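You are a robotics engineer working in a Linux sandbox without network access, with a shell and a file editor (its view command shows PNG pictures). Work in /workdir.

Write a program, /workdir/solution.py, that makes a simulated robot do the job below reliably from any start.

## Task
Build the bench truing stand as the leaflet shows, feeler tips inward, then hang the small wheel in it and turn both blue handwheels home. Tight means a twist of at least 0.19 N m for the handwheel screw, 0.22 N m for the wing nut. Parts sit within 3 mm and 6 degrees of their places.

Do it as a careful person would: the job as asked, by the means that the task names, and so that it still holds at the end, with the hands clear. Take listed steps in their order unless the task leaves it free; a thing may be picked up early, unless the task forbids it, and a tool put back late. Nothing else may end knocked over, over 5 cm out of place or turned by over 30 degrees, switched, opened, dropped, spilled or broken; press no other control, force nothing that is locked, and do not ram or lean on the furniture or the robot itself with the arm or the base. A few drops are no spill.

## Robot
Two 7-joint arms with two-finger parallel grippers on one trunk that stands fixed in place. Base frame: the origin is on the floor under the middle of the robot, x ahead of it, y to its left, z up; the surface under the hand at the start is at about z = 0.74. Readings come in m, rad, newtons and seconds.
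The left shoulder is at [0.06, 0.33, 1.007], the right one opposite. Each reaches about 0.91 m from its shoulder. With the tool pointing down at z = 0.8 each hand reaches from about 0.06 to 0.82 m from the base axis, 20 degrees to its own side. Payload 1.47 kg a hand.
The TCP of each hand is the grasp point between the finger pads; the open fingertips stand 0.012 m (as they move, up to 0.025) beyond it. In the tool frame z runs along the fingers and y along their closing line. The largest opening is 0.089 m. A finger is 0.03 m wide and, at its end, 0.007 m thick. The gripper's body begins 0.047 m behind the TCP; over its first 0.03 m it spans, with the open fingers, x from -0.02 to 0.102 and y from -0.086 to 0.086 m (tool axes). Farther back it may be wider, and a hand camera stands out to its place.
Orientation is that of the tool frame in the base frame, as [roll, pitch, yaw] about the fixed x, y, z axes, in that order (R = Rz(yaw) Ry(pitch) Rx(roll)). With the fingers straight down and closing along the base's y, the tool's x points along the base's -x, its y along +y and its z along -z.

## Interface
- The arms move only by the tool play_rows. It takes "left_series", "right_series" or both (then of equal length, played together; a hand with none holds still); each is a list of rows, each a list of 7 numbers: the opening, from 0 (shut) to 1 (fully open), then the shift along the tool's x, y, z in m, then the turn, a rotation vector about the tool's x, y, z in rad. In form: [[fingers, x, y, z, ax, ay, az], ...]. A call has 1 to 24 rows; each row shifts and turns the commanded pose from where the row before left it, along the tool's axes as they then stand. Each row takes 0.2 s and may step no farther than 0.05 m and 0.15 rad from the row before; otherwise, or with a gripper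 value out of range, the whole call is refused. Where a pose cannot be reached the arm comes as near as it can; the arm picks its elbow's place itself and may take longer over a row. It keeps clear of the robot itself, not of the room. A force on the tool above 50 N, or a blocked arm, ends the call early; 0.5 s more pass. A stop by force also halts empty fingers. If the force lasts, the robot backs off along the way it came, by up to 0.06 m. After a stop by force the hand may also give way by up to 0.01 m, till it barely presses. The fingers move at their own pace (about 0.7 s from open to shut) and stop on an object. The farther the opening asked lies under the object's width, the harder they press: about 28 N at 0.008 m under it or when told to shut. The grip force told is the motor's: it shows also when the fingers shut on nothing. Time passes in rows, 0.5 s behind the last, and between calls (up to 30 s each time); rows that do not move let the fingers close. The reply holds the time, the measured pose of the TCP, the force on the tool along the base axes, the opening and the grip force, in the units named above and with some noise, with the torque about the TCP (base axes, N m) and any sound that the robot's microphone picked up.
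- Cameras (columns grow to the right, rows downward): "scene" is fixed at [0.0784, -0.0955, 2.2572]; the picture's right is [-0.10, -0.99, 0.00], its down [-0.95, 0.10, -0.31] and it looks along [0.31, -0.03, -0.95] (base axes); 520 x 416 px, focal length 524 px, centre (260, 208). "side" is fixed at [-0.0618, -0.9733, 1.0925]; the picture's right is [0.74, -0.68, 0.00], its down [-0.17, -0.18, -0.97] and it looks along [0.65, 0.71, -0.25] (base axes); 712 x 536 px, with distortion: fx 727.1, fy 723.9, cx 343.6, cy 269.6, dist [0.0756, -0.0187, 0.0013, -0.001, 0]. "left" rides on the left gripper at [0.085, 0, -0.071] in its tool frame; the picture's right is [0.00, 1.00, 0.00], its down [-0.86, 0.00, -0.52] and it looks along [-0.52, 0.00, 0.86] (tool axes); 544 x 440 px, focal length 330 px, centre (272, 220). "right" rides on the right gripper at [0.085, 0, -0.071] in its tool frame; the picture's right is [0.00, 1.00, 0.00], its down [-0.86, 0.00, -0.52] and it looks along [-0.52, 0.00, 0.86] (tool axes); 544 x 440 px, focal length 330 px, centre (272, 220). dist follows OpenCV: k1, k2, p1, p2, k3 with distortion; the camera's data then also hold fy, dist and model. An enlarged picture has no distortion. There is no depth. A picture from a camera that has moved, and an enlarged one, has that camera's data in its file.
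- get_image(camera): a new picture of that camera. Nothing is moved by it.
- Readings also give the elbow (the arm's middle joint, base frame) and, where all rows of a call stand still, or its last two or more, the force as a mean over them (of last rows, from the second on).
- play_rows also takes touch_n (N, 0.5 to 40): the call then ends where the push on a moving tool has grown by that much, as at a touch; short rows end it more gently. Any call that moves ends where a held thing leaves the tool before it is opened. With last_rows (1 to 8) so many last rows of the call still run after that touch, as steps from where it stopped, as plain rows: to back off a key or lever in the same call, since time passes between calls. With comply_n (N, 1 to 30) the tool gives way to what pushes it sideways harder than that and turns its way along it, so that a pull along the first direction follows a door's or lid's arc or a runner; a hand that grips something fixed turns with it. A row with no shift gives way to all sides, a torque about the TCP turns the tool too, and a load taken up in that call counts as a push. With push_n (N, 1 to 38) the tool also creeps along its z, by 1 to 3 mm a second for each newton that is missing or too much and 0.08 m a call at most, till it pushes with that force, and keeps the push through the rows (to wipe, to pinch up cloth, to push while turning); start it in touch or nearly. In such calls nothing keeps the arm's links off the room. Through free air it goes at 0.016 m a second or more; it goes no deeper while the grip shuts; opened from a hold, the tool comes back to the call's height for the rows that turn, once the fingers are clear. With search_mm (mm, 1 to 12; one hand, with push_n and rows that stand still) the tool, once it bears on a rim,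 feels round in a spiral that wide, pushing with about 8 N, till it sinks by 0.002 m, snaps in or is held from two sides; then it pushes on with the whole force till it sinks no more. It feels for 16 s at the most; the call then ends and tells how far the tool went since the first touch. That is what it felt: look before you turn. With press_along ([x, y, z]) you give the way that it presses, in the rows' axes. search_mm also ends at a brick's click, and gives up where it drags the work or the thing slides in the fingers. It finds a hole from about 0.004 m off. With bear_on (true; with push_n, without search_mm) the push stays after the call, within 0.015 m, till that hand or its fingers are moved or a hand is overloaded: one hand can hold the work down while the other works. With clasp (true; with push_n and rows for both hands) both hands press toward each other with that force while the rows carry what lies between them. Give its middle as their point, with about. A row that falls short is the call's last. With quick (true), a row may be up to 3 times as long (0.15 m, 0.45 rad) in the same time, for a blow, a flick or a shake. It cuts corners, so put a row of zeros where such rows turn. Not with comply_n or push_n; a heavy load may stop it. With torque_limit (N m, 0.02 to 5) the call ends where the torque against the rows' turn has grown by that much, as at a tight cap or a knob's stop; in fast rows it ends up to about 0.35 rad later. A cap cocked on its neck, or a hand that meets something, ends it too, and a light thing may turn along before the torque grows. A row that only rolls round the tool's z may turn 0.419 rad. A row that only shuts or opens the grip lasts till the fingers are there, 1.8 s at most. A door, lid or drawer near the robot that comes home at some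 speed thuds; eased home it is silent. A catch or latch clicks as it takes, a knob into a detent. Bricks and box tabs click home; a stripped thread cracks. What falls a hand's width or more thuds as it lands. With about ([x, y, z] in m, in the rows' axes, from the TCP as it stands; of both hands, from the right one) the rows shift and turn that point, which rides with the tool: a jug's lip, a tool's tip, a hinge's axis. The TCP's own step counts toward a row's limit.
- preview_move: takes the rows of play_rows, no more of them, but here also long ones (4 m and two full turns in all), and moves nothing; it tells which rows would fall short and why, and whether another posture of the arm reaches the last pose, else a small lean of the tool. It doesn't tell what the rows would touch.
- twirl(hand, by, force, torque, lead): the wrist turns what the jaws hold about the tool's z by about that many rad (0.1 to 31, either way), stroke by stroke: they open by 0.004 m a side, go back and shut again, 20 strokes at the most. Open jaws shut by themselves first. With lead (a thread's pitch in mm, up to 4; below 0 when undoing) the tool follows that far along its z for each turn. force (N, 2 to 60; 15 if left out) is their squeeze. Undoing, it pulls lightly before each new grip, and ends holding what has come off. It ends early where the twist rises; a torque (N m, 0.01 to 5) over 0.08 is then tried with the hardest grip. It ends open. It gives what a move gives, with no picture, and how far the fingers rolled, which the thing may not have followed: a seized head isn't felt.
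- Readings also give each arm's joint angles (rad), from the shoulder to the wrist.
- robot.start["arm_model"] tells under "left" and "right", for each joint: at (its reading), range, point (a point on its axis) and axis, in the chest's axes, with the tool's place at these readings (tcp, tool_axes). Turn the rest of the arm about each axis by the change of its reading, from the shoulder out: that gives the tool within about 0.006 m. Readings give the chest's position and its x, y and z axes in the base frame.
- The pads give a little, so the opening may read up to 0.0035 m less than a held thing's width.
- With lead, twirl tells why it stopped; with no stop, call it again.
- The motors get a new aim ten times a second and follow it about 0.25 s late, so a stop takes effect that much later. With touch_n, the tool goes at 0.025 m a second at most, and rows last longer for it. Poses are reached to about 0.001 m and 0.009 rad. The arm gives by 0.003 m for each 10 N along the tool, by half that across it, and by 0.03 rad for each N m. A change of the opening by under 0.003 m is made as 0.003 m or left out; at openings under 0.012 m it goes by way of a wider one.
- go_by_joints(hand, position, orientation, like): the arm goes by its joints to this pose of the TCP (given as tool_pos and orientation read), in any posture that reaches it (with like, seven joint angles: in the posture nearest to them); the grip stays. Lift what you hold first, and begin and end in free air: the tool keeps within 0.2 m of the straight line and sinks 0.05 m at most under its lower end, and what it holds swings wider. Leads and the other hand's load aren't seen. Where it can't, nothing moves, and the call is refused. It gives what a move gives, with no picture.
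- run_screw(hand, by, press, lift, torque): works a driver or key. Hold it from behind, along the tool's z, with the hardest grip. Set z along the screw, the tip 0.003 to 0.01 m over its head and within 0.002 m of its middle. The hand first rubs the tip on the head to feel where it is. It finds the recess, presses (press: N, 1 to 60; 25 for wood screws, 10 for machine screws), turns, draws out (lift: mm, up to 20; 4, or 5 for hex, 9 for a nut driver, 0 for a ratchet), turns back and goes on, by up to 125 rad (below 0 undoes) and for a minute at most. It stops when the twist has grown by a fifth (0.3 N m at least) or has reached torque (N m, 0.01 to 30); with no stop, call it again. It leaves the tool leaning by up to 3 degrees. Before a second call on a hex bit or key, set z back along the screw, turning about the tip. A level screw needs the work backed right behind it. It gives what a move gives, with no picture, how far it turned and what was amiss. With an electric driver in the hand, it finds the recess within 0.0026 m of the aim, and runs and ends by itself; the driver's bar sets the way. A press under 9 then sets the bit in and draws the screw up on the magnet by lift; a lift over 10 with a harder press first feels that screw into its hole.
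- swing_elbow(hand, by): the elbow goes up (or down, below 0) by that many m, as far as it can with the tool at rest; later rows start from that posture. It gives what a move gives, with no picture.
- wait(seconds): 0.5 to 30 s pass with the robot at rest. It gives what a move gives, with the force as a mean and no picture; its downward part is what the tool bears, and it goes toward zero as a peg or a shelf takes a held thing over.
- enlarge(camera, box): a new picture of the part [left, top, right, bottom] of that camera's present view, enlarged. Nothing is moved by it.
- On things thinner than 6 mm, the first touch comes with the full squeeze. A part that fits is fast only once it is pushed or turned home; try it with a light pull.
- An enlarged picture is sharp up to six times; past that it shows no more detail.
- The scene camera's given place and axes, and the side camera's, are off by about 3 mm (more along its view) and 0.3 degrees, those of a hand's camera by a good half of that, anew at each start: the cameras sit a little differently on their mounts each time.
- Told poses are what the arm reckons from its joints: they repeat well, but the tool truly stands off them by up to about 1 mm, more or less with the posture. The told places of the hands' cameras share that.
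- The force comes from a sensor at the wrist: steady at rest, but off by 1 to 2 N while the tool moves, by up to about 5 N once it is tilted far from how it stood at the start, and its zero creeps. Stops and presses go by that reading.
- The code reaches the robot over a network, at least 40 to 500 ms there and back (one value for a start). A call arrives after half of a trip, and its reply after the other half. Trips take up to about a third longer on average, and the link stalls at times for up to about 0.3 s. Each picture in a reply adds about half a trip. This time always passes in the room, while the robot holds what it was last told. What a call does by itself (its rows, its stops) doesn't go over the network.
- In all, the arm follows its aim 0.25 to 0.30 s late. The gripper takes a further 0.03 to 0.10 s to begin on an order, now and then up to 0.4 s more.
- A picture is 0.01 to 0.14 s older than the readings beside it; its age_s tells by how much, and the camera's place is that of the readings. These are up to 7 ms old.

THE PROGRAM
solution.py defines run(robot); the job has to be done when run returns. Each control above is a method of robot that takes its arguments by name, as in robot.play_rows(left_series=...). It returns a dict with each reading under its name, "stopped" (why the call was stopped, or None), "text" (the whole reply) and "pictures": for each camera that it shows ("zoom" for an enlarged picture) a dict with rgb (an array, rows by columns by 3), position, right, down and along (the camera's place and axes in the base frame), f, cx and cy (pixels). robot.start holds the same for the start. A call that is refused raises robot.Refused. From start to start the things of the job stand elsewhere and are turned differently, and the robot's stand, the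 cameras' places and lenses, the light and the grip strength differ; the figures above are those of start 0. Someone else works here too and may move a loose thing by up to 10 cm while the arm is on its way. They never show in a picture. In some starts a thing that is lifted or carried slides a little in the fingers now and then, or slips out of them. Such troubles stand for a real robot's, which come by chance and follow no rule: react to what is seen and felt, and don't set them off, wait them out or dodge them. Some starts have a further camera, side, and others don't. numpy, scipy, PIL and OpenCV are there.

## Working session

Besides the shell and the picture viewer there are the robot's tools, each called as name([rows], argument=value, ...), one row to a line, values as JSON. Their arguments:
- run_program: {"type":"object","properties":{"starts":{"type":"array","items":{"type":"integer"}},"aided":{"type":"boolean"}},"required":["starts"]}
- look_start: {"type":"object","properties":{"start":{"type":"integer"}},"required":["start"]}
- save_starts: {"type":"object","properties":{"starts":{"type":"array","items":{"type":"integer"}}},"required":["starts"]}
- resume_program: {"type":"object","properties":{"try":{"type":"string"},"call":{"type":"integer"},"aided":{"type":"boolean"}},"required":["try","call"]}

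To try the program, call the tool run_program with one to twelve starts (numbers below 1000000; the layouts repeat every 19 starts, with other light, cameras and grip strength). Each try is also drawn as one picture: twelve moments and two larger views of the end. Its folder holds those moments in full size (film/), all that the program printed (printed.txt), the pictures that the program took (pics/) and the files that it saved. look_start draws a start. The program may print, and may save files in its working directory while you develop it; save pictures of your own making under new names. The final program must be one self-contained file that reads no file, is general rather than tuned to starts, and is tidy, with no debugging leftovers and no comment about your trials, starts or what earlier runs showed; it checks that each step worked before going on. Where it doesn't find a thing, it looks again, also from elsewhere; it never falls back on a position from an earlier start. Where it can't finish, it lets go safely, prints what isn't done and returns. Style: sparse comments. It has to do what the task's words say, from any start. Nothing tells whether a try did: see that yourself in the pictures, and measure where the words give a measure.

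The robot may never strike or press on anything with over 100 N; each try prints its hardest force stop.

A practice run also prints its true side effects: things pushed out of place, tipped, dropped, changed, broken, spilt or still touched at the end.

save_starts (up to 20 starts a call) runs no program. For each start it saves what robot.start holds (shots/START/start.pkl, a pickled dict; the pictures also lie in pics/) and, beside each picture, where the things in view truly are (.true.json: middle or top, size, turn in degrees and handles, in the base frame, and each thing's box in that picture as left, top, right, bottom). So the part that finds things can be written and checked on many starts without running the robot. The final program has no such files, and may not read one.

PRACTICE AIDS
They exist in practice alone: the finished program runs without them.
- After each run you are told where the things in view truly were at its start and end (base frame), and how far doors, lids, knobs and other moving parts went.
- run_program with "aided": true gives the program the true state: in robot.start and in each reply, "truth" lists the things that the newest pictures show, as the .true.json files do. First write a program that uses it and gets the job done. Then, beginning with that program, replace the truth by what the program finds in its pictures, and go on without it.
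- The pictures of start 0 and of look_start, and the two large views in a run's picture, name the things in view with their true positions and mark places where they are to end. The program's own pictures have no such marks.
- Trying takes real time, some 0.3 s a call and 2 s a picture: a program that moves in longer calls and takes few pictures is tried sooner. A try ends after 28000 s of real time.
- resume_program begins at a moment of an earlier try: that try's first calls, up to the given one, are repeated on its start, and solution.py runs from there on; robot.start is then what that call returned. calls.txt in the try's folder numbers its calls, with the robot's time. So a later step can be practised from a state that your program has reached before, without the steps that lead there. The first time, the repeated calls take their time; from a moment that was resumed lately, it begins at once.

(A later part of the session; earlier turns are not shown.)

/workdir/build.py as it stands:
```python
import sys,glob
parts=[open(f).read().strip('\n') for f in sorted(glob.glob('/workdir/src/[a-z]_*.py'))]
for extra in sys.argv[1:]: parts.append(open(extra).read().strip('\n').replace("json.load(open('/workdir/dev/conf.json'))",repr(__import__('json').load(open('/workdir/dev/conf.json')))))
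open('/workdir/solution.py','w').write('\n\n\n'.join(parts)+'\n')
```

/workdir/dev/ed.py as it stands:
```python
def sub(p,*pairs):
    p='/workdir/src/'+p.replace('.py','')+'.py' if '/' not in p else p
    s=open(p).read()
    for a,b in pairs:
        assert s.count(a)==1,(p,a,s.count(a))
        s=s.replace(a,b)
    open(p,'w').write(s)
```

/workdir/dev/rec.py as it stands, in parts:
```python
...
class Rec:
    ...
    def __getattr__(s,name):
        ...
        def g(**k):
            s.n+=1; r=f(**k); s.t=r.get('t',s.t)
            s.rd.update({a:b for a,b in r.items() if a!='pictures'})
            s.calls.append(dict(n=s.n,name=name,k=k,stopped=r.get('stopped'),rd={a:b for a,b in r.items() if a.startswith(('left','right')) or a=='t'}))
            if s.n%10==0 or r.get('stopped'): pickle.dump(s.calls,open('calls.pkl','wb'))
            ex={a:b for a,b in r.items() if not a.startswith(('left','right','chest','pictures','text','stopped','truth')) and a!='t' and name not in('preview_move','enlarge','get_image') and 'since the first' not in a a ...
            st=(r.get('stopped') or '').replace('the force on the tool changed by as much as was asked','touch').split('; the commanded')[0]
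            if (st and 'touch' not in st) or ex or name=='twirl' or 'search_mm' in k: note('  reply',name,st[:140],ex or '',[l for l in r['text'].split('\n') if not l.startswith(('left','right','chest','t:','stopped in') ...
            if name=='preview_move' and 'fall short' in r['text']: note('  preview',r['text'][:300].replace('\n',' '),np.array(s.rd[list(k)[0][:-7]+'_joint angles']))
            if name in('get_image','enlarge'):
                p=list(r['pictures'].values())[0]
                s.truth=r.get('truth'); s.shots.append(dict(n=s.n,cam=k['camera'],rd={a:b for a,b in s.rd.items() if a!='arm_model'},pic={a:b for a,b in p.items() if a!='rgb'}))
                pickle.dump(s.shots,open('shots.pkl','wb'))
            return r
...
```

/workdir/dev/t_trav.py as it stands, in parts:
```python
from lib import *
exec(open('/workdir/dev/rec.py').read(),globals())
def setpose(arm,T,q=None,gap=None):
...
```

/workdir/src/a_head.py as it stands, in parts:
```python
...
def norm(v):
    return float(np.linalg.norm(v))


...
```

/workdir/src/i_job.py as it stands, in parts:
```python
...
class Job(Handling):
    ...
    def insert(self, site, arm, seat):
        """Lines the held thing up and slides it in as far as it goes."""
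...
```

run_program(starts=[114,115,117,118,119,120,123,124,127,128,129,131], aided=false)

```text
start 114: the program ran to its end; ended at 1305 s after 690 calls; force stops 0; side effects: none; picture: runs/047_start114/film.png
truly, at the start (base frame, m): stand base middle [0.55, -0.122, 0.762], turned -86.0 degrees; stand upright middle [0.651, -0.384, 0.823], turned -11.0 degrees; stand upright middle [0.713, 0.159, 0.823], turned -5.0 degrees; stud washer middle [0.715, -0.467, 0.759], turned -90.0 degrees; stud washer middle [0.66, -0.467, 0.759], turned -90.0 degrees; stud washer middle [0.605, -0.467, 0.759], turned -90.0 degrees; gauge bar middle [0.434, -0.578, 0.751], turned 152.0 degrees; rim feeler middle [0.541, -0.523, 0.785], turned 0.0 degrees; rim feeler middle [0.541, -0.467, 0.785], turned 0.0 degrees; small spoked wheel middle [0.72, 0.303, 0.858], turned 157.0 degrees; wing nut middle [0.556, -0.397, 0.748], turned 100.0 degrees; wing nut middle [0.777, -0.415, 0.748], turned -34.0 degrees; wing nut middle [0.674, -0.585, 0.748], turned 49.0 degrees; handwheel screw middle [0.449, -0.411, 0.773], turned -169.0 degrees; handwheel screw middle [0.532, 0.197, 0.773], turned -15.0 degrees; screw cradle middle [0.448, -0.418, 0.758], turned -87.0 degrees
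truly, at the end (base frame, m): stand base middle [0.55, -0.122, 0.762], turned -86.0 degrees; stand upright middle [0.618, -0.227, 0.849], turned 97.0 degrees; stand upright middle [0.603, -0.009, 0.849], turned -85.0 degrees; stud washer middle [0.47, -0.127, 0.773], turned 44.0 degrees; stud washer middle [0.62, -0.267, 0.773], turned 46.0 degrees; stud washer middle [0.6, 0.032, 0.773], turned -116.0 degrees; gauge bar middle [0.508, -0.125, 0.777], turned -86.0 degrees; rim feeler middle [0.552, -0.15, 0.807], turned -86.0 degrees; rim feeler middle [0.548, -0.093, 0.807], turned 95.0 degrees; small spoked wheel middle [0.61, -0.118, 0.916], turned 4.0 degrees; wing nut middle [0.599, 0.032, 0.785], turned 107.0 degrees; wing nut middle [0.621, -0.267, 0.785], turned 45.0 degrees; wing nut middle [0.47, -0.127, 0.785], turned 31.0 degrees; handwheel screw middle [0.616, -0.206, 0.916], turned 4.0 degrees; handwheel screw middle [0.604, -0.03, 0.916], turned -176.0 degrees; screw cradle middle [0.448, -0.418, 0.758], turned -87.0 degrees
The stand is built, the wheel hangs in it and both handwheels are home.

start 115: the program ran to its end; ended at 1259 s after 707 calls; force stops 0; side effects: none; picture: runs/047_start115/film.png
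truly, at the start (base frame, m): stand base middle [0.369, 0.045, 0.762], turned -91.0 degrees; stand upright middle [0.43, -0.244, 0.823], turned 3.0 degrees; stand upright middle [0.482, 0.346, 0.823], turned -3.0 degrees; stud washer middle [0.572, -0.325, 0.759], turned -93.0 degrees; stud washer middle [0.517, -0.322, 0.759], turned -93.0 degrees; stud washer middle [0.462, -0.319, 0.759], turned -93.0 degrees; gauge bar middle [0.286, -0.393, 0.751], turned 171.0 degrees; rim feeler middle [0.396, -0.371, 0.785], turned -3.0 degrees; rim feeler middle [0.399, -0.315, 0.785], turned -3.0 degrees; small spoked wheel middle [0.516, 0.465, 0.858], turned 175.0 degrees; wing nut middle [0.651, -0.202, 0.748], turned 145.0 degrees; wing nut middle [0.64, -0.356, 0.748], turned 138.0 degrees; wing nut middle [0.603, -0.419, 0.748], turned 50.0 degrees; handwheel screw middle [0.305, -0.211, 0.773], turned -161.0 degrees; handwheel screw middle [0.294, 0.349, 0.773], turned -18.0 degrees; leaflet middle [0.597, 0.09, 0.873], turned -90.0 degrees
truly, at the end (base frame, m): stand base middle [0.369, 0.045, 0.762], turned -91.0 degrees; stand upright middle [0.427, -0.066, 0.849], turned 87.0 degrees; stand upright middle [0.432, 0.153, 0.849], turned -90.0 degrees; stud washer middle [0.289, 0.046, 0.773], turned -76.0 degrees; stud washer middle [0.425, -0.106, 0.773], turned -136.0 degrees; stud washer middle [0.432, 0.193, 0.773], turned -46.0 degrees; gauge bar middle [0.327, 0.046, 0.777], turned -91.0 degrees; rim feeler middle [0.368, 0.017, 0.807], turned -90.0 degrees; rim feeler middle [0.369, 0.073, 0.807], turned 88.0 degrees; small spoked wheel middle [0.429, 0.044, 0.916], turned -1.0 degrees; wing nut middle [0.432, 0.194, 0.785], turned 117.0 degrees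; wing nut middle [0.426, -0.106, 0.785], turned -153.0 degrees; wing nut middle [0.289, 0.047, 0.785], turned -156.0 degrees; handwheel screw middle [0.427, -0.044, 0.916], turned -1.0 degrees; handwheel screw middle [0.431, 0.132, 0.916], turned -1.0 degrees; screw cradle middle [0.297, 0.355, 0.758], turned 64.0 degrees
The stand is built, the wheel hangs in it and both handwheels are home.

start 117: the program ran to its end; ended at 1566 s after 740 calls; force stops 0; side effects: none; picture: runs/047_start117/film.png
truly, at the start (base frame, m): stand base middle [0.426, -0.02, 0.762], turned -93.0 degrees; stand upright middle [0.466, -0.268, 0.823], turned -2.0 degrees; stand upright middle [0.488, 0.278, 0.823], turned -28.0 degrees; stud washer middle [0.633, -0.374, 0.759], turned -92.0 degrees; stud washer middle [0.578, -0.372, 0.759], turned -92.0 degrees; stud washer middle [0.523, -0.37, 0.759], turned -92.0 degrees; gauge bar middle [0.33, -0.43, 0.751], turned -39.0 degrees; rim feeler middle [0.457, -0.423, 0.785], turned -2.0 degrees; rim feeler middle [0.459, -0.367, 0.785], turned -2.0 degrees; small spoked wheel middle [0.522, 0.43, 0.858], turned -164.0 degrees; wing nut middle [0.7, -0.39, 0.748], turned -80.0 degrees; wing nut middle [0.569, -0.45, 0.758], turned 11.0 degrees; wing nut middle [0.439, -0.516, 0.748], turned 77.0 degrees; handwheel screw middle [0.356, -0.282, 0.773], turned -172.0 degrees; handwheel screw middle [0.321, 0.276, 0.773], turned -17.0 degrees; screw cradle middle [0.355, -0.289, 0.758], turned -90.0 degrees
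truly, at the end (base frame, m): stand base middle [0.427, -0.02, 0.762], turned -93.0 degrees; stand upright middle [0.481, -0.133, 0.849], turned 85.0 degrees; stand upright middle [0.492, 0.086, 0.849], turned -94.0 degrees; stud washer middle [0.347, -0.016, 0.773], turned 159.0 degrees; stud washer middle [0.479, -0.173, 0.773], turned -140.0 degrees; stud washer middle [0.495, 0.126, 0.773], turned 176.0 degrees; gauge bar middle [0.384, -0.018, 0.777], turned -93.0 degrees; rim feeler middle [0.424, -0.049, 0.807], turned -93.0 degrees; rim feeler middle [0.428, 0.007, 0.807], turned 87.0 degrees; small spoked wheel middle [0.487, -0.023, 0.916], turned -3.0 degrees; wing nut middle [0.494, 0.127, 0.785], turned 124.0 degrees; wing nut middle [0.479, -0.173, 0.785], turned 27.0 degrees; wing nut middle [0.347, -0.016, 0.785], turned -156.0 degrees; handwheel screw middle [0.482, -0.112, 0.916], turned -3.0 degrees; handwheel screw middle [0.491, 0.065, 0.916], turned 177.0 degrees; wheel chock middle [0.521, 0.43, 0.761], turned -74.0 degrees
The stand is built, the wheel hangs in it and both handwheels are home.

start 118: the program ran to its end; ended at 1435 s after 742 calls; force stops 1, the hardest at 50 N; side effects: none; picture: runs/047_start118/film.png
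truly, at the start (base frame, m): stand base middle [0.421, 0.112, 0.762], turned -90.0 degrees; stand upright middle [0.611, -0.175, 0.823], turned 0.0 degrees; stand upright middle [0.524, 0.386, 0.823], turned 24.0 degrees; stud washer middle [0.615, -0.267, 0.759], turned -90.0 degrees; stud washer middle [0.56, -0.267, 0.759], turned -90.0 degrees; stud washer middle [0.505, -0.267, 0.759], turned -90.0 degrees; gauge bar middle [0.334, -0.401, 0.751], turned 36.0 degrees; rim feeler middle [0.441, -0.323, 0.785], turned 0.0 degrees; rim feeler middle [0.441, -0.267, 0.785], turned 0.0 degrees; small spoked wheel middle [0.464, 0.528, 0.858], turned 175.0 degrees; wing nut middle [0.646, -0.378, 0.748], turned -168.0 degrees; wing nut middle [0.427, -0.224, 0.748], turned 131.0 degrees; wing nut middle [0.67, -0.242, 0.748], turned -71.0 degrees; handwheel screw middle [0.309, -0.152, 0.773], turned -179.0 degrees; handwheel screw middle [0.35, 0.369, 0.773], turned 3.0 degrees; leaflet middle [0.656, 0.11, 0.873], turned -87.0 degrees
truly, at the end (base frame, m): stand base middle [0.421, 0.112, 0.762], turned -90.0 degrees; stand upright middle [0.481, 0.003, 0.849], turned 92.0 degrees; stand upright middle [0.481, 0.221, 0.849], turned -88.0 degrees; stud washer middle [0.34, 0.112, 0.773], turned -92.0 degrees; stud washer middle [0.481, -0.038, 0.773], turned -16.0 degrees; stud washer middle [0.481, 0.261, 0.773], turned -46.0 degrees; gauge bar middle [0.379, 0.111, 0.777], turned -92.0 degrees; rim feeler middle [0.42, 0.082, 0.807], turned -92.0 degrees; rim feeler middle [0.422, 0.139, 0.807], turned 90.0 degrees; small spoked wheel middle [0.48, 0.111, 0.916], turned 0.0 degrees; wing nut middle [0.341, 0.112, 0.785], turned 119.0 degrees; wing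 nut middle [0.481, 0.262, 0.785], turned -59.0 degrees; wing nut middle [0.481, -0.038, 0.785], turned -146.0 degrees; handwheel screw middle [0.481, 0.024, 0.916], turned 0.0 degrees; handwheel screw middle [0.481, 0.2, 0.916], turned 179.0 degrees; wheel chock middle [0.464, 0.528, 0.761], turned -96.0 degrees
The stand is built, the wheel hangs in it and both handwheels are home.

start 119: the program ran to its end; ended at 1514 s after 800 calls; force stops 0; side effects: none; picture: runs/047_start119/film.png
truly, at the start (base frame, m): stand base middle [0.419, 0.001, 0.762], turned -85.0 degrees; stand upright middle [0.546, -0.3, 0.823], turned 2.0 degrees; stand upright middle [0.658, 0.243, 0.823], turned 1.0 degrees; stud washer middle [0.615, -0.367, 0.759], turned -90.0 degrees; stud washer middle [0.56, -0.367, 0.759], turned -90.0 degrees; stud washer middle [0.505, -0.367, 0.759], turned -90.0 degrees; gauge bar middle [0.337, -0.418, 0.751], turned 73.0 degrees; rim feeler middle [0.441, -0.423, 0.785], turned 0.0 degrees; rim feeler middle [0.441, -0.367, 0.785], turned 0.0 degrees; small spoked wheel middle [0.537, 0.407, 0.858], turned -157.0 degrees; wing nut middle [0.432, -0.493, 0.748], turned 69.0 degrees; wing nut middle [0.425, -0.27, 0.748], turned 79.0 degrees; wing nut middle [0.687, -0.314, 0.748], turned -165.0 degrees; handwheel screw middle [0.331, -0.269, 0.773], turned 167.0 degrees; handwheel screw middle [0.361, 0.269, 0.773], turned 5.0 degrees; screw cradle middle [0.328, -0.275, 0.758], turned -110.0 degrees
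truly, at the end (base frame, m): stand base middle [0.419, 0.001, 0.762], turned -85.0 degrees; stand upright middle [0.488, -0.103, 0.849], turned 93.0 degrees; stand upright middle [0.47, 0.115, 0.849], turned -87.0 degrees; stud washer middle [0.34, -0.006, 0.773], turned -11.0 degrees; stud washer middle [0.491, -0.143, 0.773], turned 49.0 degrees; stud washer middle [0.467, 0.155, 0.773], turned -176.0 degrees; gauge bar middle [0.377, -0.003, 0.777], turned -85.0 degrees; rim feeler middle [0.421, -0.028, 0.807], turned -85.0 degrees; rim feeler middle [0.416, 0.028, 0.807], turned 94.0 degrees; small spoked wheel middle [0.479, 0.006, 0.916], turned 5.0 degrees; wing nut middle [0.491, -0.144, 0.785], turned -150.0 degrees; wing nut middle [0.466, 0.155, 0.785], turned 132.0 degrees; wing nut middle [0.339, -0.006, 0.785], turned -61.0 degrees; handwheel screw middle [0.486, -0.082, 0.916], turned 5.0 degrees; handwheel screw middle [0.472, 0.094, 0.916], turned -175.0 degrees; wheel chock middle [0.537, 0.407, 0.761], turned -68.0 degrees
The stand is built, the wheel hangs in it and both handwheels are home.

start 120: the program ran to its end; ended at 1503 s after 746 calls; force stops 0; side effects: none; picture: runs/047_start120/film.png
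truly, at the start (base frame, m): stand base middle [0.486, 0.09, 0.762], turned 80.0 degrees; stand upright middle [0.597, -0.175, 0.823], turned 9.0 degrees; stand upright middle [0.646, 0.34, 0.823], turned 2.0 degrees; stud washer middle [0.666, -0.265, 0.759], turned -87.0 degrees; stud washer middle [0.611, -0.267, 0.759], turned -87.0 degrees; stud washer middle [0.556, -0.27, 0.759], turned -87.0 degrees; gauge bar middle [0.383, -0.338, 0.751], turned -56.0 degrees; rim feeler middle [0.495, -0.329, 0.785], turned 3.0 degrees; rim feeler middle [0.493, -0.273, 0.785], turned 3.0 degrees; small spoked wheel middle [0.682, 0.489, 0.858], turned 177.0 degrees; wing nut middle [0.707, -0.162, 0.748], turned -127.0 degrees; wing nut middle [0.569, -0.396, 0.748], turned -138.0 degrees; wing nut middle [0.486, -0.219, 0.748], turned -134.0 degrees; handwheel screw middle [0.356, -0.183, 0.773], turned -176.0 degrees; handwheel screw middle [0.487, 0.428, 0.773], turned -9.0 degrees; stabiliser parts board middle [0.39, -0.845, 0.752], turned -90.0 degrees
truly, at the end (base frame, m): stand base middle [0.486, 0.09, 0.762], turned 80.0 degrees; stand upright middle [0.407, -0.006, 0.849], turned 80.0 degrees; stand upright middle [0.446, 0.208, 0.849], turned -102.0 degrees; stud washer middle [0.565, 0.076, 0.773], turned 110.0 degrees; stud washer middle [0.453, 0.249, 0.773], turned -162.0 degrees; stud washer middle [0.4, -0.047, 0.773], turned -10.0 degrees; gauge bar middle [0.527, 0.082, 0.777], turned 80.0 degrees; rim feeler middle [0.49, 0.117, 0.807], turned 80.0 degrees; rim feeler middle [0.48, 0.062, 0.807], turned -101.0 degrees; small spoked wheel middle [0.427, 0.101, 0.916], turned 170.0 degrees; wing nut middle [0.453, 0.248, 0.785], turned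 -110.0 degrees; wing nut middle [0.565, 0.076, 0.785], turned -151.0 degrees; wing nut middle [0.4, -0.047, 0.785], turned -155.0 degrees; handwheel screw middle [0.411, 0.014, 0.916], turned -10.0 degrees; handwheel screw middle [0.442, 0.187, 0.916], turned 170.0 degrees; screw cradle middle [0.489, 0.435, 0.758], turned 73.0 degrees
The stand is built, the wheel hangs in it and both handwheels are home.

start 123: the program ran to its end; ended at 1329 s after 710 calls; force stops 0; side effects: none; picture: runs/047_start123/film.png
truly, at the start (base frame, m): stand base middle [0.523, 0.107, 0.762], turned -89.0 degrees; stand upright middle [0.544, -0.141, 0.823], turned 7.0 degrees; stand upright middle [0.613, 0.351, 0.823], turned 4.0 degrees; stud washer middle [0.665, -0.267, 0.759], turned -90.0 degrees; stud washer middle [0.61, -0.267, 0.759], turned -90.0 degrees; stud washer middle [0.555, -0.267, 0.759], turned -90.0 degrees; gauge bar middle [0.388, -0.345, 0.751], turned -108.0 degrees; rim feeler middle [0.491, -0.323, 0.785], turned 0.0 degrees; rim feeler middle [0.491, -0.267, 0.785], turned 0.0 degrees; small spoked wheel middle [0.62, 0.472, 0.858], turned 170.0 degrees; wing nut middle [0.505, -0.381, 0.748], turned 8.0 degrees; wing nut middle [0.731, -0.201, 0.748], turned -88.0 degrees; wing nut middle [0.587, -0.213, 0.748], turned -178.0 degrees; handwheel screw middle [0.369, -0.199, 0.773], turned -163.0 degrees; handwheel screw middle [0.395, 0.375, 0.773], turned 3.0 degrees; screw cradle middle [0.37, -0.206, 0.758], turned -81.0 degrees
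truly, at the end (base frame, m): stand base middle [0.524, 0.108, 0.762], turned -90.0 degrees; stand upright middle [0.584, -0.002, 0.849], turned 98.0 degrees; stand upright middle [0.583, 0.218, 0.849], turned -94.0 degrees; stud washer middle [0.444, 0.106, 0.773], turned 118.0 degrees; stud washer middle [0.585, -0.042, 0.773], turned -136.0 degrees; stud washer middle [0.583, 0.258, 0.773], turned -58.0 degrees; gauge bar middle [0.482, 0.107, 0.777], turned -90.0 degrees; rim feeler middle [0.524, 0.079, 0.807], turned -89.0 degrees; rim feeler middle [0.524, 0.136, 0.807], turned 91.0 degrees; small spoked wheel middle [0.583, 0.107, 0.916], turned 0.0 degrees; wing nut middle [0.444, 0.107, 0.785], turned 47.0 degrees; wing nut middle [0.585, -0.042, 0.785], turned -140.0 degrees; wing nut middle [0.582, 0.258, 0.785], turned -82.0 degrees; handwheel screw middle [0.584, 0.019, 0.916], turned 1.0 degrees; handwheel screw middle [0.583, 0.197, 0.916], turned -179.0 degrees; screw cradle middle [0.397, 0.381, 0.758], turned 85.0 degrees
The stand is built, the wheel hangs in it and both handwheels are home.

start 124: the program ran to its end; ended at 1370 s after 715 calls; force stops 0; side effects: none; picture: runs/047_start124/film.png
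truly, at the start (base frame, m): stand base middle [0.567, -0.022, 0.762], turned -87.0 degrees; stand upright middle [0.687, -0.286, 0.823], turned 7.0 degrees; stand upright middle [0.58, 0.277, 0.823], turned 5.0 degrees; stud washer middle [0.715, -0.367, 0.759], turned -90.0 degrees; stud washer middle [0.66, -0.367, 0.759], turned -90.0 degrees; stud washer middle [0.605, -0.367, 0.759], turned -90.0 degrees; gauge bar middle [0.433, -0.442, 0.751], turned 112.0 degrees; rim feeler middle [0.541, -0.423, 0.785], turned 0.0 degrees; rim feeler middle [0.541, -0.367, 0.785], turned 0.0 degrees; small spoked wheel middle [0.61, 0.416, 0.858], turned -168.0 degrees; wing nut middle [0.815, -0.289, 0.748], turned -74.0 degrees; wing nut middle [0.534, -0.321, 0.748], turned -152.0 degrees; wing nut middle [0.783, -0.365, 0.748], turned -164.0 degrees; handwheel screw middle [0.426, -0.31, 0.773], turned -171.0 degrees; handwheel screw middle [0.427, 0.243, 0.773], turned 18.0 degrees; screw cradle middle [0.426, -0.316, 0.758], turned -88.0 degrees
truly, at the end (base frame, m): stand base middle [0.567, -0.022, 0.762], turned -87.0 degrees; stand upright middle [0.632, -0.127, 0.849], turned 96.0 degrees; stand upright middle [0.621, 0.091, 0.849], turned -94.0 degrees; stud washer middle [0.487, -0.025, 0.773], turned 122.0 degrees; stud washer middle [0.635, -0.168, 0.773], turned 52.0 degrees; stud washer middle [0.619, 0.132, 0.773], turned 62.0 degrees; gauge bar middle [0.525, -0.023, 0.777], turned -87.0 degrees; rim feeler middle [0.568, -0.049, 0.807], turned -87.0 degrees; rim feeler middle [0.565, 0.008, 0.807], turned 93.0 degrees; small spoked wheel middle [0.627, -0.017, 0.916], turned 3.0 degrees; wing nut middle [0.634, -0.168, 0.785], turned 39.0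 degrees; wing nut middle [0.619, 0.131, 0.785], turned 104.0 degrees; wing nut middle [0.487, -0.025, 0.785], turned 41.0 degrees; handwheel screw middle [0.631, -0.106, 0.916], turned 3.0 degrees; handwheel screw middle [0.622, 0.07, 0.916], turned -177.0 degrees; screw cradle middle [0.426, -0.316, 0.758], turned -88.0 degrees
The stand is built, the wheel hangs in it and both handwheels are home.

start 127: the program ran to its end; ended at 1619 s after 885 calls; force stops 0; side effects: none; picture: runs/047_start127/film.png
truly, at the start (base frame, m): stand base middle [0.418, -0.009, 0.762], turned -79.0 degrees; stand upright middle [0.483, -0.256, 0.823], turned 0.0 degrees; stand upright middle [0.569, 0.237, 0.823], turned 1.0 degrees; stud washer middle [0.656, -0.359, 0.759], turned -82.0 degrees; stud washer middle [0.601, -0.368, 0.759], turned -82.0 degrees; stud washer middle [0.547, -0.376, 0.759], turned -82.0 degrees; gauge bar middle [0.346, -0.424, 0.751], turned 10.0 degrees; rim feeler middle [0.492, -0.44, 0.785], turned 8.0 degrees; rim feeler middle [0.484, -0.385, 0.785], turned 8.0 degrees; small spoked wheel middle [0.615, 0.358, 0.858], turned -169.0 degrees; wing nut middle [0.57, -0.511, 0.748], turned 98.0 degrees; wing nut middle [0.649, -0.278, 0.748], turned 77.0 degrees; wing nut middle [0.455, -0.508, 0.748], turned -5.0 degrees; handwheel screw middle [0.326, -0.286, 0.773], turned 178.0 degrees; handwheel screw middle [0.342, 0.263, 0.773], turned 32.0 degrees; wing nut board middle [0.576, -0.4, 0.754], turned -82.0 degrees
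truly, at the end (base frame, m): stand base middle [0.418, -0.009, 0.762], turned -79.0 degrees; stand upright middle [0.497, -0.106, 0.849], turned 106.0 degrees; stand upright middle [0.457, 0.109, 0.849], turned -84.0 degrees; stud washer middle [0.339, -0.024, 0.773], turned 116.0 degrees; stud washer middle [0.504, -0.145, 0.773], turned 10.0 degrees; stud washer middle [0.449, 0.149, 0.773], turned -171.0 degrees; gauge bar middle [0.377, -0.017, 0.777], turned -80.0 degrees; rim feeler middle [0.423, -0.038, 0.807], turned -79.0 degrees; rim feeler middle [0.413, 0.018, 0.807], turned 100.0 degrees; small spoked wheel middle [0.476, 0.002, 0.916], turned 11.0 degrees; wing nut middle [0.339, -0.024, 0.785], turned -154.0 degrees; wing nut middle [0.449, 0.15, 0.785], turned 125.0 degrees; wing nut middle [0.505, -0.145, 0.785], turned -155.0 degrees; handwheel screw middle [0.493, -0.085, 0.916], turned 11.0 degrees; handwheel screw middle [0.461, 0.089, 0.916], turned -169.0 degrees; screw cradle middle [0.324, -0.292, 0.758], turned -100.0 degrees
Trying again: the upright has left the fingers.
Trying again: the handwheel has left the fingers.
The stand is built, the wheel hangs in it and both handwheels are home.

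start 128: the program ran to its end; ended at 1485 s after 757 calls; force stops 0; side effects: none; picture: runs/047_start128/film.png
truly, at the start (base frame, m): stand base middle [0.381, 0.015, 0.762], turned -89.0 degrees; stand upright middle [0.515, -0.26, 0.823], turned 4.0 degrees; stand upright middle [0.499, 0.273, 0.823], turned -15.0 degrees; stud washer middle [0.565, -0.367, 0.759], turned -90.0 degrees; stud washer middle [0.51, -0.367, 0.759], turned -90.0 degrees; stud washer middle [0.455, -0.367, 0.759], turned -90.0 degrees; gauge bar middle [0.301, -0.463, 0.751], turned 3.0 degrees; rim feeler middle [0.391, -0.423, 0.785], turned 0.0 degrees; rim feeler middle [0.391, -0.367, 0.785], turned 0.0 degrees; small spoked wheel middle [0.49, 0.395, 0.858], turned 173.0 degrees; wing nut middle [0.463, -0.309, 0.748], turned 8.0 degrees; wing nut middle [0.609, -0.263, 0.748], turned 87.0 degrees; wing nut middle [0.436, -0.502, 0.748], turned 143.0 degrees; handwheel screw middle [0.275, -0.307, 0.773], turned 167.0 degrees; handwheel screw middle [0.321, 0.298, 0.773], turned 23.0 degrees; wing nut board middle [0.48, -0.395, 0.754], turned -90.0 degrees
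truly, at the end (base frame, m): stand base middle [0.381, 0.016, 0.762], turned -89.0 degrees; stand upright middle [0.443, -0.093, 0.849], turned 91.0 degrees; stand upright middle [0.441, 0.125, 0.849], turned -91.0 degrees; stud washer middle [0.302, 0.014, 0.773], turned 30.0 degrees; stud washer middle [0.443, -0.133, 0.773], turned 75.0 degrees; stud washer middle [0.44, 0.166, 0.773], turned -74.0 degrees; gauge bar middle [0.34, 0.015, 0.777], turned -89.0 degrees; rim feeler middle [0.382, -0.013, 0.807], turned -89.0 degrees; rim feeler middle [0.382, 0.043, 0.807], turned 91.0 degrees; small spoked wheel middle [0.442, 0.017, 0.916], turned -179.0 degrees; wing nut middle [0.443, -0.134, 0.785], turned 26.0 degrees; wing nut middle [0.44, 0.166, 0.785], turned -55.0 degrees; wing nut middle [0.301, 0.015, 0.785], turned 31.0 degrees; handwheel screw middle [0.443, -0.072, 0.916], turned 1.0 degrees; handwheel screw middle [0.441, 0.104, 0.916], turned -179.0 degrees; wheel chock middle [0.49, 0.395, 0.761], turned -98.0 degrees
The stand is built, the wheel hangs in it and both handwheels are home.

start 129: the program ran to its end; ended at 1314 s after 717 calls; force stops 0; side effects: none; picture: runs/047_start129/film.png
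truly, at the start (base frame, m): stand base middle [0.554, 0.054, 0.762], turned -91.0 degrees; stand upright middle [0.749, -0.215, 0.823], turned -7.0 degrees; stand upright middle [0.607, 0.327, 0.823], turned 7.0 degrees; stud washer middle [0.715, -0.339, 0.759], turned -90.0 degrees; stud washer middle [0.66, -0.339, 0.759], turned -90.0 degrees; stud washer middle [0.605, -0.339, 0.759], turned -90.0 degrees; gauge bar middle [0.438, -0.43, 0.751], turned -101.0 degrees; rim feeler middle [0.541, -0.396, 0.785], turned 0.0 degrees; rim feeler middle [0.541, -0.34, 0.785], turned 0.0 degrees; small spoked wheel middle [0.603, 0.474, 0.858], turned 161.0 degrees; wing nut middle [0.53, -0.194, 0.748], turned -168.0 degrees; wing nut middle [0.792, -0.316, 0.748], turned -4.0 degrees; wing nut middle [0.384, -0.285, 0.748], turned 74.0 degrees; handwheel screw middle [0.448, -0.259, 0.773], turned -170.0 degrees; handwheel screw middle [0.408, 0.303, 0.773], turned 10.0 degrees; screw cradle middle [0.408, 0.309, 0.758], turned 92.0 degrees
truly, at the end (base frame, m): stand base middle [0.553, 0.054, 0.762], turned -91.0 degrees; stand upright middle [0.611, -0.058, 0.849], turned 86.0 degrees; stand upright middle [0.615, 0.162, 0.849], turned -93.0 degrees; stud washer middle [0.474, 0.056, 0.773], turned 147.0 degrees; stud washer middle [0.61, -0.097, 0.773], turned -55.0 degrees; stud washer middle [0.616, 0.203, 0.773], turned -18.0 degrees; gauge bar middle [0.512, 0.055, 0.777], turned -91.0 degrees; rim feeler middle [0.553, 0.025, 0.807], turned -91.0 degrees; rim feeler middle [0.554, 0.082, 0.807], turned 88.0 degrees; small spoked wheel middle [0.613, 0.052, 0.916], turned 179.0 degrees; wing nut middle [0.616, 0.202, 0.785], turned -79.0 degrees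; wing nut middle [0.61, -0.098, 0.785], turned -146.0 degrees; wing nut middle [0.473, 0.055, 0.785], turned -137.0 degrees; handwheel screw middle [0.611, -0.036, 0.916], turned 0.0 degrees; handwheel screw middle [0.615, 0.141, 0.916], turned 178.0 degrees; screw cradle middle [0.408, 0.309, 0.758], turned 92.0 degrees
The stand is built, the wheel hangs in it and both handwheels are home.

start 131: the program ran to its end; ended at 1614 s after 743 calls; force stops 0; side effects: none; picture: runs/047_start131/film.png
truly, at the start (base frame, m): stand base middle [0.462, 0.1, 0.762], turned -89.0 degrees; stand upright middle [0.618, -0.183, 0.823], turned -7.0 degrees; stand upright middle [0.577, 0.353, 0.823], turned -4.0 degrees; stud washer middle [0.621, -0.276, 0.759], turned -89.0 degrees; stud washer middle [0.566, -0.277, 0.759], turned -89.0 degrees; stud washer middle [0.511, -0.278, 0.759], turned -89.0 degrees; gauge bar middle [0.35, -0.37, 0.751], turned -88.0 degrees; rim feeler middle [0.449, -0.335, 0.785], turned 1.0 degrees; rim feeler middle [0.448, -0.279, 0.785], turned 1.0 degrees; small spoked wheel middle [0.556, 0.506, 0.858], turned -148.0 degrees; wing nut middle [0.615, -0.42, 0.748], turned -15.0 degrees; wing nut middle [0.685, -0.311, 0.748], turned -121.0 degrees; wing nut middle [0.444, -0.42, 0.748], turned -174.0 degrees; handwheel screw middle [0.352, -0.21, 0.773], turned -155.0 degrees; handwheel screw middle [0.352, 0.369, 0.773], turned -8.0 degrees; screw cradle middle [0.353, -0.217, 0.758], turned -73.0 degrees
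truly, at the end (base frame, m): stand base middle [0.462, 0.1, 0.762], turned -89.0 degrees; stand upright middle [0.523, -0.009, 0.849], turned 92.0 degrees; stand upright middle [0.521, 0.209, 0.849], turned -89.0 degrees; stud washer middle [0.381, 0.099, 0.773], turned -59.0 degrees; stud washer middle [0.524, -0.05, 0.773], turned -90.0 degrees; stud washer middle [0.52, 0.25, 0.773], turned -44.0 degrees; gauge bar middle [0.419, 0.099, 0.777], turned -91.0 degrees; rim feeler middle [0.46, 0.07, 0.807], turned -91.0 degrees; rim feeler middle [0.461, 0.126, 0.807], turned 89.0 degrees; small spoked wheel middle [0.522, 0.099, 0.916], turned 1.0 degrees; wing nut middle [0.382, 0.099, 0.785], turned 34.0 degrees; wing nut middle [0.52, 0.25, 0.785], turned -79.0 degrees; wing nut middle [0.523, -0.05, 0.785], turned 39.0 degrees; handwheel screw middle [0.523, 0.012, 0.916], turned 1.0 degrees; handwheel screw middle [0.521, 0.188, 0.916], turned -179.0 degrees; screw cradle middle [0.354, 0.376, 0.758], turned 74.0 degrees
The stand is built, the wheel hangs in it and both handwheels are home.
```

```bash
cd /workdir && ls runs/047_start115 runs/047_start115/film && tail -n 22 runs/047_start115/calls.txt | cut -c1-260; grep -n -i "force\b\|limit\|stopp" runs/047_start118/calls.txt | cut -c1-200 | head -20
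```

```text
runs/047_start115:
calls.txt
film
film.png
pics
printed.txt
solution.py

runs/047_start115/film:
00_0s.png
01_59s.png
02_100s.png
03_147s.png
04_207s.png
05_295s.png
06_413s.png
07_569s.png
08_785s.png
09_919s.png
10_1076s.png
11_1259s.png
686 1208.2 s play_rows
687 1209.6 s play_rows
688 1213.3 s play_rows
689 1217.5 s play_rows
690 1218.9 s play_rows
691 1222.6 s play_rows
692 1227.9 s play_rows
693 1228.9 s play_rows
694 1229.9 s play_rows
695 1233.7 s play_rows
696 1239.1 s play_rows
697 1240.1 s play_rows
698 1241.1 s play_rows
699 1244.7 s play_rows
700 1249.9 s play_rows
701 1250.9 s play_rows
702 1251.9 s play_rows
703 1252.8 s play_rows
704 1253.8 s play_rows
705 1255.2 s play_rows
706 1257.0 s go_by_joints
707 1259.3 s go_by_joints
```

View /workdir/runs/047_start115/film.png

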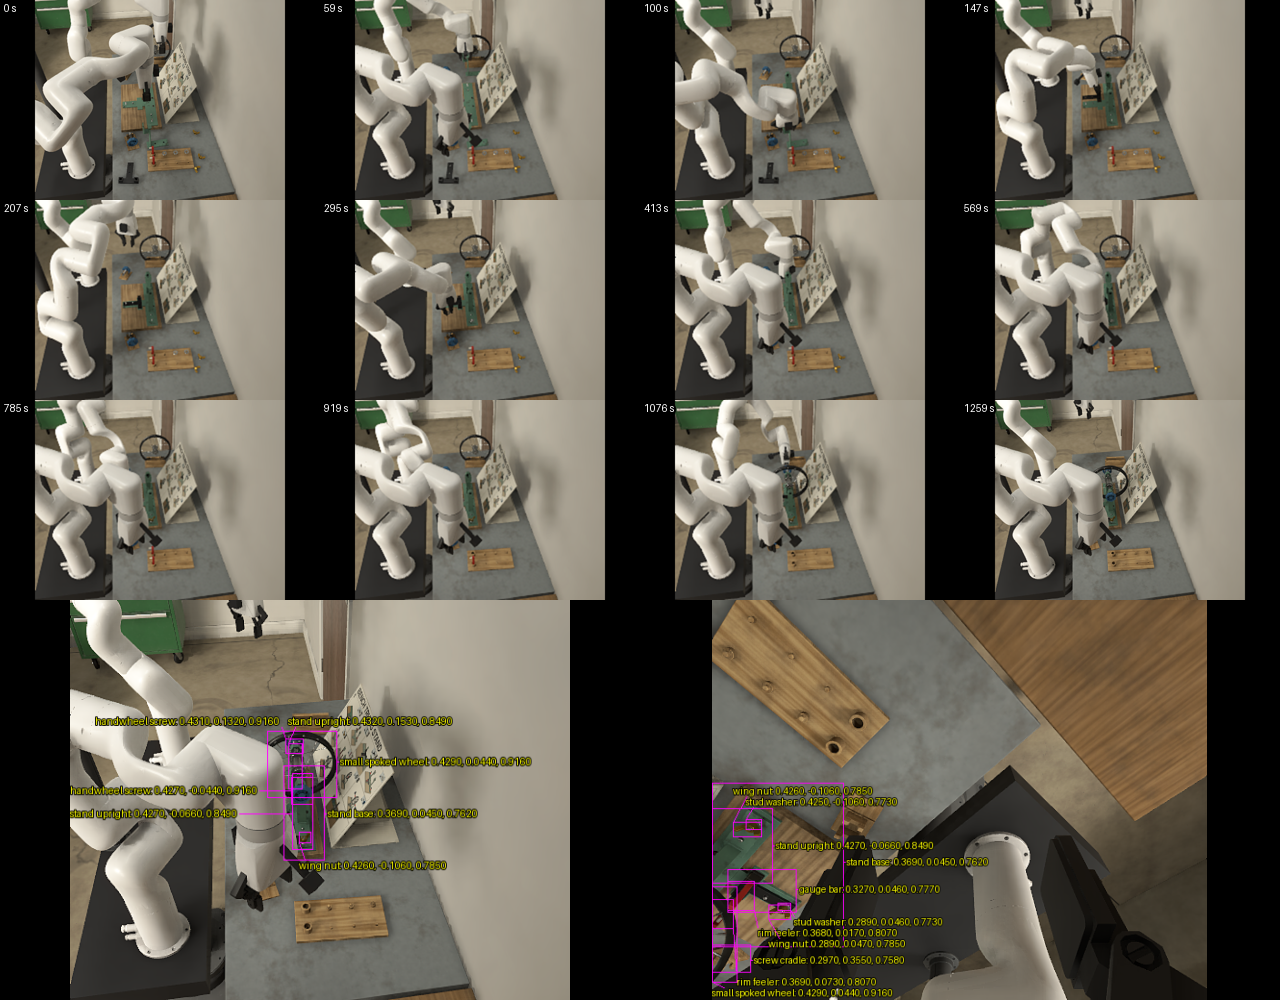

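```bash
cd /workdir && ls runs/047_start115/pics | tail -24; cat mm; python3 - <<'EOF'
import glob, cv2, numpy as np
S=[114,115,117,118,119,120,123,124,127,128,129,131]
def tile(files,labels,cols,w,out):
    ims=[]
    for f,l in zip(files,labels):
        im=cv2.imread(f); im=cv2.resize(im,(w,int(w*0.81)),interpolation=cv2.INTER_AREA)
        im=(255*(im/255.)**0.75).astype(np.uint8)
        cv2.putText(im,str(l),(4,16),0,0.55,(0,255,255),2); ims.append(im)
    cv2.imwrite(out,np.vstack([np.hstack(ims[i:i+cols]) for i in range(0,len(ims),cols)]))
last=[sorted(glob.glob(f'runs/047_start{s}/pics/*.png'),key=lambda f:int(f.split('/')[-1].split('_')[0]))[-1] for s in S]
tile(last,S,4,400,'/tmp/last.png')
print(last)
EOF
```

```text
591_zoom.json
591_zoom.png
600_zoom.json
600_zoom.png
606_zoom.json
606_zoom.png
617_zoom.json
617_zoom.png
619_zoom.json
619_zoom.png
632_zoom.json
632_zoom.png
637_zoom.json
637_zoom.png
649_zoom.json
649_zoom.png
667_zoom.json
667_zoom.png
706_zoom.json
706_zoom.png
718_zoom.json
718_zoom.png
732_zoom.json
732_zoom.png
#!/usr/bin/env python3
import sys,glob,cv2
sys.path.insert(0,'/workdir')
from mont import mont
a=sys.argv[1:]; cols=int(a[0]); sc=float(a[1]); fs=[f for g in a[2:] for f in sorted(glob.glob('/workdir/runs/'+g))]
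print([f.split('/')[-1] for f in fs]); mont([cv2.imread(f) for f in fs],'/tmp/m.png',cols=cols,scale=sc)
['runs/047_start114/pics/716_zoom.png', 'runs/047_start115/pics/732_zoom.png', 'runs/047_start117/pics/771_zoom.png', 'runs/047_start118/pics/767_zoom.png', 'runs/047_start119/pics/825_zoom.png', 'runs/047_start120/pics/778_zoom.png', 'runs/047_start123/pics/737_zoom.png', 'runs/047_start124/pics/742_zoom.png', 'runs/047_start127/pics/914_zoom.png', 'runs/047_start128/pics/785_zoom.png', 'runs/047_start129/pics/741_zoom.png', 'runs/047_start131/pics/769_zoom.png']
```

View /tmp/last.png

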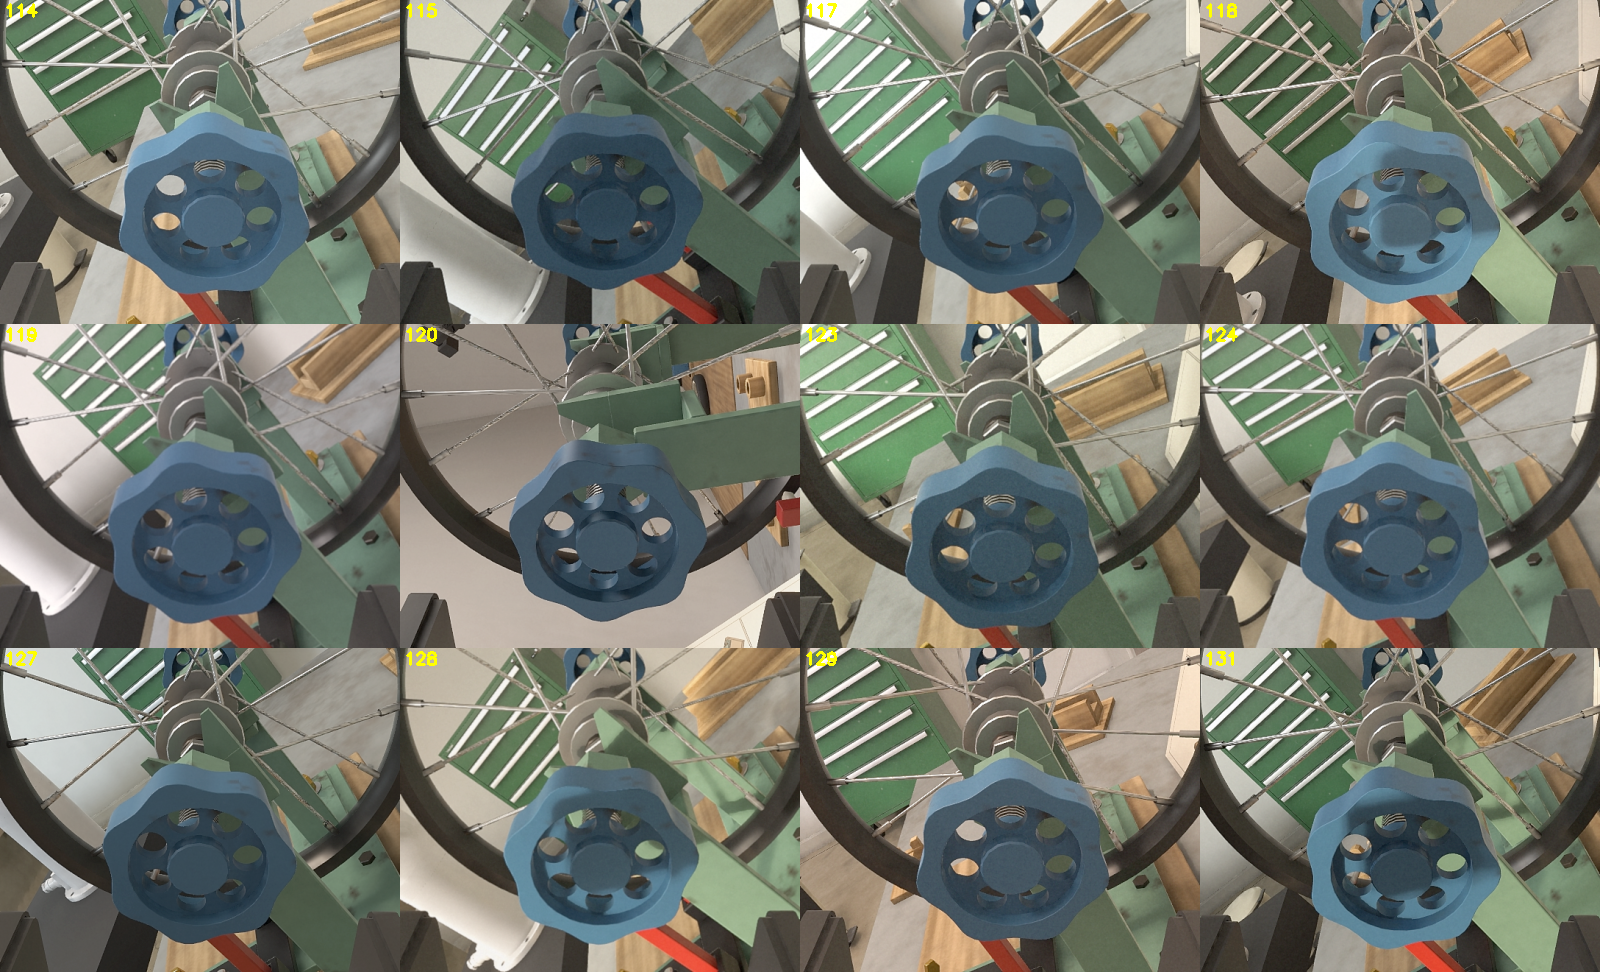

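```bash
cd /workdir && cat > dev/t_end.py <<'EOF'
import numpy as np
D={
114:"550 -122 -86|618 -227 603 -9|470 -127 620 -267 600 32|508 -125|552 -150 548 -93|610 -118|599 32 621 -267 470 -127|616 -206 604 -30",
115:"369 45 -91|427 -66 432 153|289 46 425 -106 432 193|327 46|368 17 369 73|429 44|432 194 426 -106 289 47|427 -44 431 132",
117:"427 -20 -93|481 -133 492 86|347 -16 479 -173 495 126|384 -18|424 -49 428 7|487 -23|494 127 479 -173 347 -16|482 -112 491 65",
118:"421 112 -90|481 3 481 221|340 112 481 -38 481 261|379 111|420 82 422 139|480 111|341 112 481 262 481 -38|481 24 481 200",
119:"419 1 -85|488 -103 470 115|340 -6 491 -143 467 155|377 -3|421 -28 416 28|479 6|491 -144 466 155 339 -6|486 -82 472 94",
120:"486 90 80|407 -6 446 208|565 76 453 249 400 -47|527 82|490 117 480 62|427 101|453 248 565 76 400 -47|411 14 442 187",
123:"524 108 -90|584 -2 583 218|444 106 585 -42 583 258|482 107|524 79 524 136|583 107|444 107 585 -42 582 258|584 19 583 197",
124:"567 -22 -87|632 -127 621 91|487 -25 635 -168 619 132|525 -23|568 -49 565 8|627 -17|634 -168 619 131 487 -25|631 -106 622 70",
127:"418 -9 -79|497 -106 457 109|339 -24 504 -145 449 149|377 -17|423 -38 413 18|476 2|339 -24 449 150 505 -145|493 -85 461 89",
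128:"381 16 -89|443 -93 441 125|302 14 443 -133 440 166|340 15|382 -13 382 43|442 17|443 -134 440 166 301 15|443 -72 441 104",
129:"553 54 -91|611 -58 615 162|474 56 610 -97 616 203|512 55|553 25 554 82|613 52|616 202 610 -98 473 55|611 -36 615 141",
131:"462 100 -89|523 -9 521 209|381 99 524 -50 520 250|419 99|460 70 461 126|522 99|382 99 520 250 523 -50|523 12 521 188"}
N=dict(upright=[(-109.5,60),(109.5,60)],washer=[(-150,60),(150,60),(0,-80)],bar=[(0,-42.2)],feeler=[(-28.15,0),(28.15,0)],wheel=[(0,60)],nut=[(-150,60),(150,60),(0,-80)],screw=[(-88.3,60),(88.3,60)])
for s,d in D.items():
    g=[np.array(x.split(),float) for x in d.split('|')]; x,y,a=g[0]; best=None
    for da in np.linspace(-.5,.5,11):
        c,sn=np.cos(np.radians(a+da)),np.sin(np.radians(a+da)); R=np.array([[c,-sn],[sn,c]])
        e={k:max(np.linalg.norm(np.array(n)-p,axis=1).min() for p in (v.reshape(-1,2)-(x,y))@R) for (k,n),v in zip(N.items(),g[1:])}
        if best is None or e['nut']<best['nut']: best=e
    print(s,{k:round(float(v),1) for k,v in best.items()})
EOF
python3 dev/t_end.py; awk '{printf "%s:%s:%s ", $1, $2, substr($4,1,1)}' runs/047_start118/calls.txt | fold -w 4000 | head -c 300; head -3 runs/047_start118/calls.txt; grep -v "play_rows$\|go_by_joints$\|enlarge$\|get_image$" runs/047_start118/calls.txt | head
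```

```text
114 {'upright': 1.1, 'washer': 0.9, 'bar': 0.1, 'feeler': 0.9, 'wheel': 0.3, 'nut': 0.7, 'screw': 0.6}
115 {'upright': 0.8, 'washer': 0.9, 'bar': 0.2, 'feeler': 0.6, 'wheel': 0.3, 'nut': 0.3, 'screw': 0.6}
117 {'upright': 0.7, 'washer': 0.9, 'bar': 0.9, 'feeler': 1.8, 'wheel': 0.1, 'nut': 0.6, 'screw': 0.9}
118 {'upright': 0.5, 'washer': 1.0, 'bar': 1.0, 'feeler': 2.1, 'wheel': 1.4, 'nut': 0.0, 'screw': 0.3}
119 {'upright': 0.4, 'washer': 0.9, 'bar': 0.5, 'feeler': 1.2, 'wheel': 0.2, 'nut': 0.6, 'screw': 0.6}
120 {'upright': 1.3, 'washer': 0.9, 'bar': 0.7, 'feeler': 1.2, 'wheel': 0.4, 'nut': 0.6, 'screw': 0.8}
123 {'upright': 1.4, 'washer': 1.3, 'bar': 0.7, 'feeler': 0.9, 'wheel': 1.8, 'nut': 0.9, 'screw': 1.4}
124 {'upright': 1.5, 'washer': 1.4, 'bar': 1.1, 'feeler': 2.0, 'wheel': 2.1, 'nut': 0.9, 'screw': 1.3}
127 {'upright': 1.0, 'washer': 1.0, 'bar': 0.5, 'feeler': 1.4, 'wheel': 1.0, 'nut': 0.4, 'screw': 0.7}
128 {'upright': 1.6, 'washer': 1.5, 'bar': 1.3, 'feeler': 1.7, 'wheel': 1.1, 'nut': 0.8, 'screw': 1.3}
129 {'upright': 1.3, 'washer': 1.0, 'bar': 1.2, 'feeler': 1.0, 'wheel': 0.7, 'nut': 0.8, 'screw': 0.5}
131 {'upright': 1.1, 'washer': 1.0, 'bar': 1.0, 'feeler': 2.9, 'wheel': 1.6, 'nut': 0.9, 'screw': 0.9}
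1:3.6:g 2:3.8:g 3:6.3:g 4:8.6:g 5:8.7:g 6:10.3:g 7:10.5:g 8:12.1:g 9:12.2:g 10:14.9:g 11:15.1:g 12:16.7:g 13:16.8:g 14:18.5:g 15:18.7:g 16:49.7:g 17:51.1:p 18:53.8:g 19:53.9:e 20:56.1:p 21:60.0:p 22:61.0:p 23:62.3:p 24:64.4:p 25:67.8:g 26:68.9:g 27:69.0:e 28:71.5:g 29:71.7:e 30:74.1:p 31:75.0:p 32:71 3.6 s go_by_joints
2 3.8 s get_image
3 6.3 s go_by_joints
```

```bash
cd /workdir && python3 - <<'EOF'
import sys; sys.path.insert(0,'dev')
from ed import sub
sub('/workdir/dev/rec.py', ("s.shots.append(dict(n=s.n,cam=k['camera'],", "s.shots.append(dict(n=s.n,truth=s.truth,cam=k['camera'],"))
EOF
echo '{"cap": 8}' > dev/conf.json; python3 build.py dev/rec.py && python3 -c "import solution"
```

```text
(no output)
```

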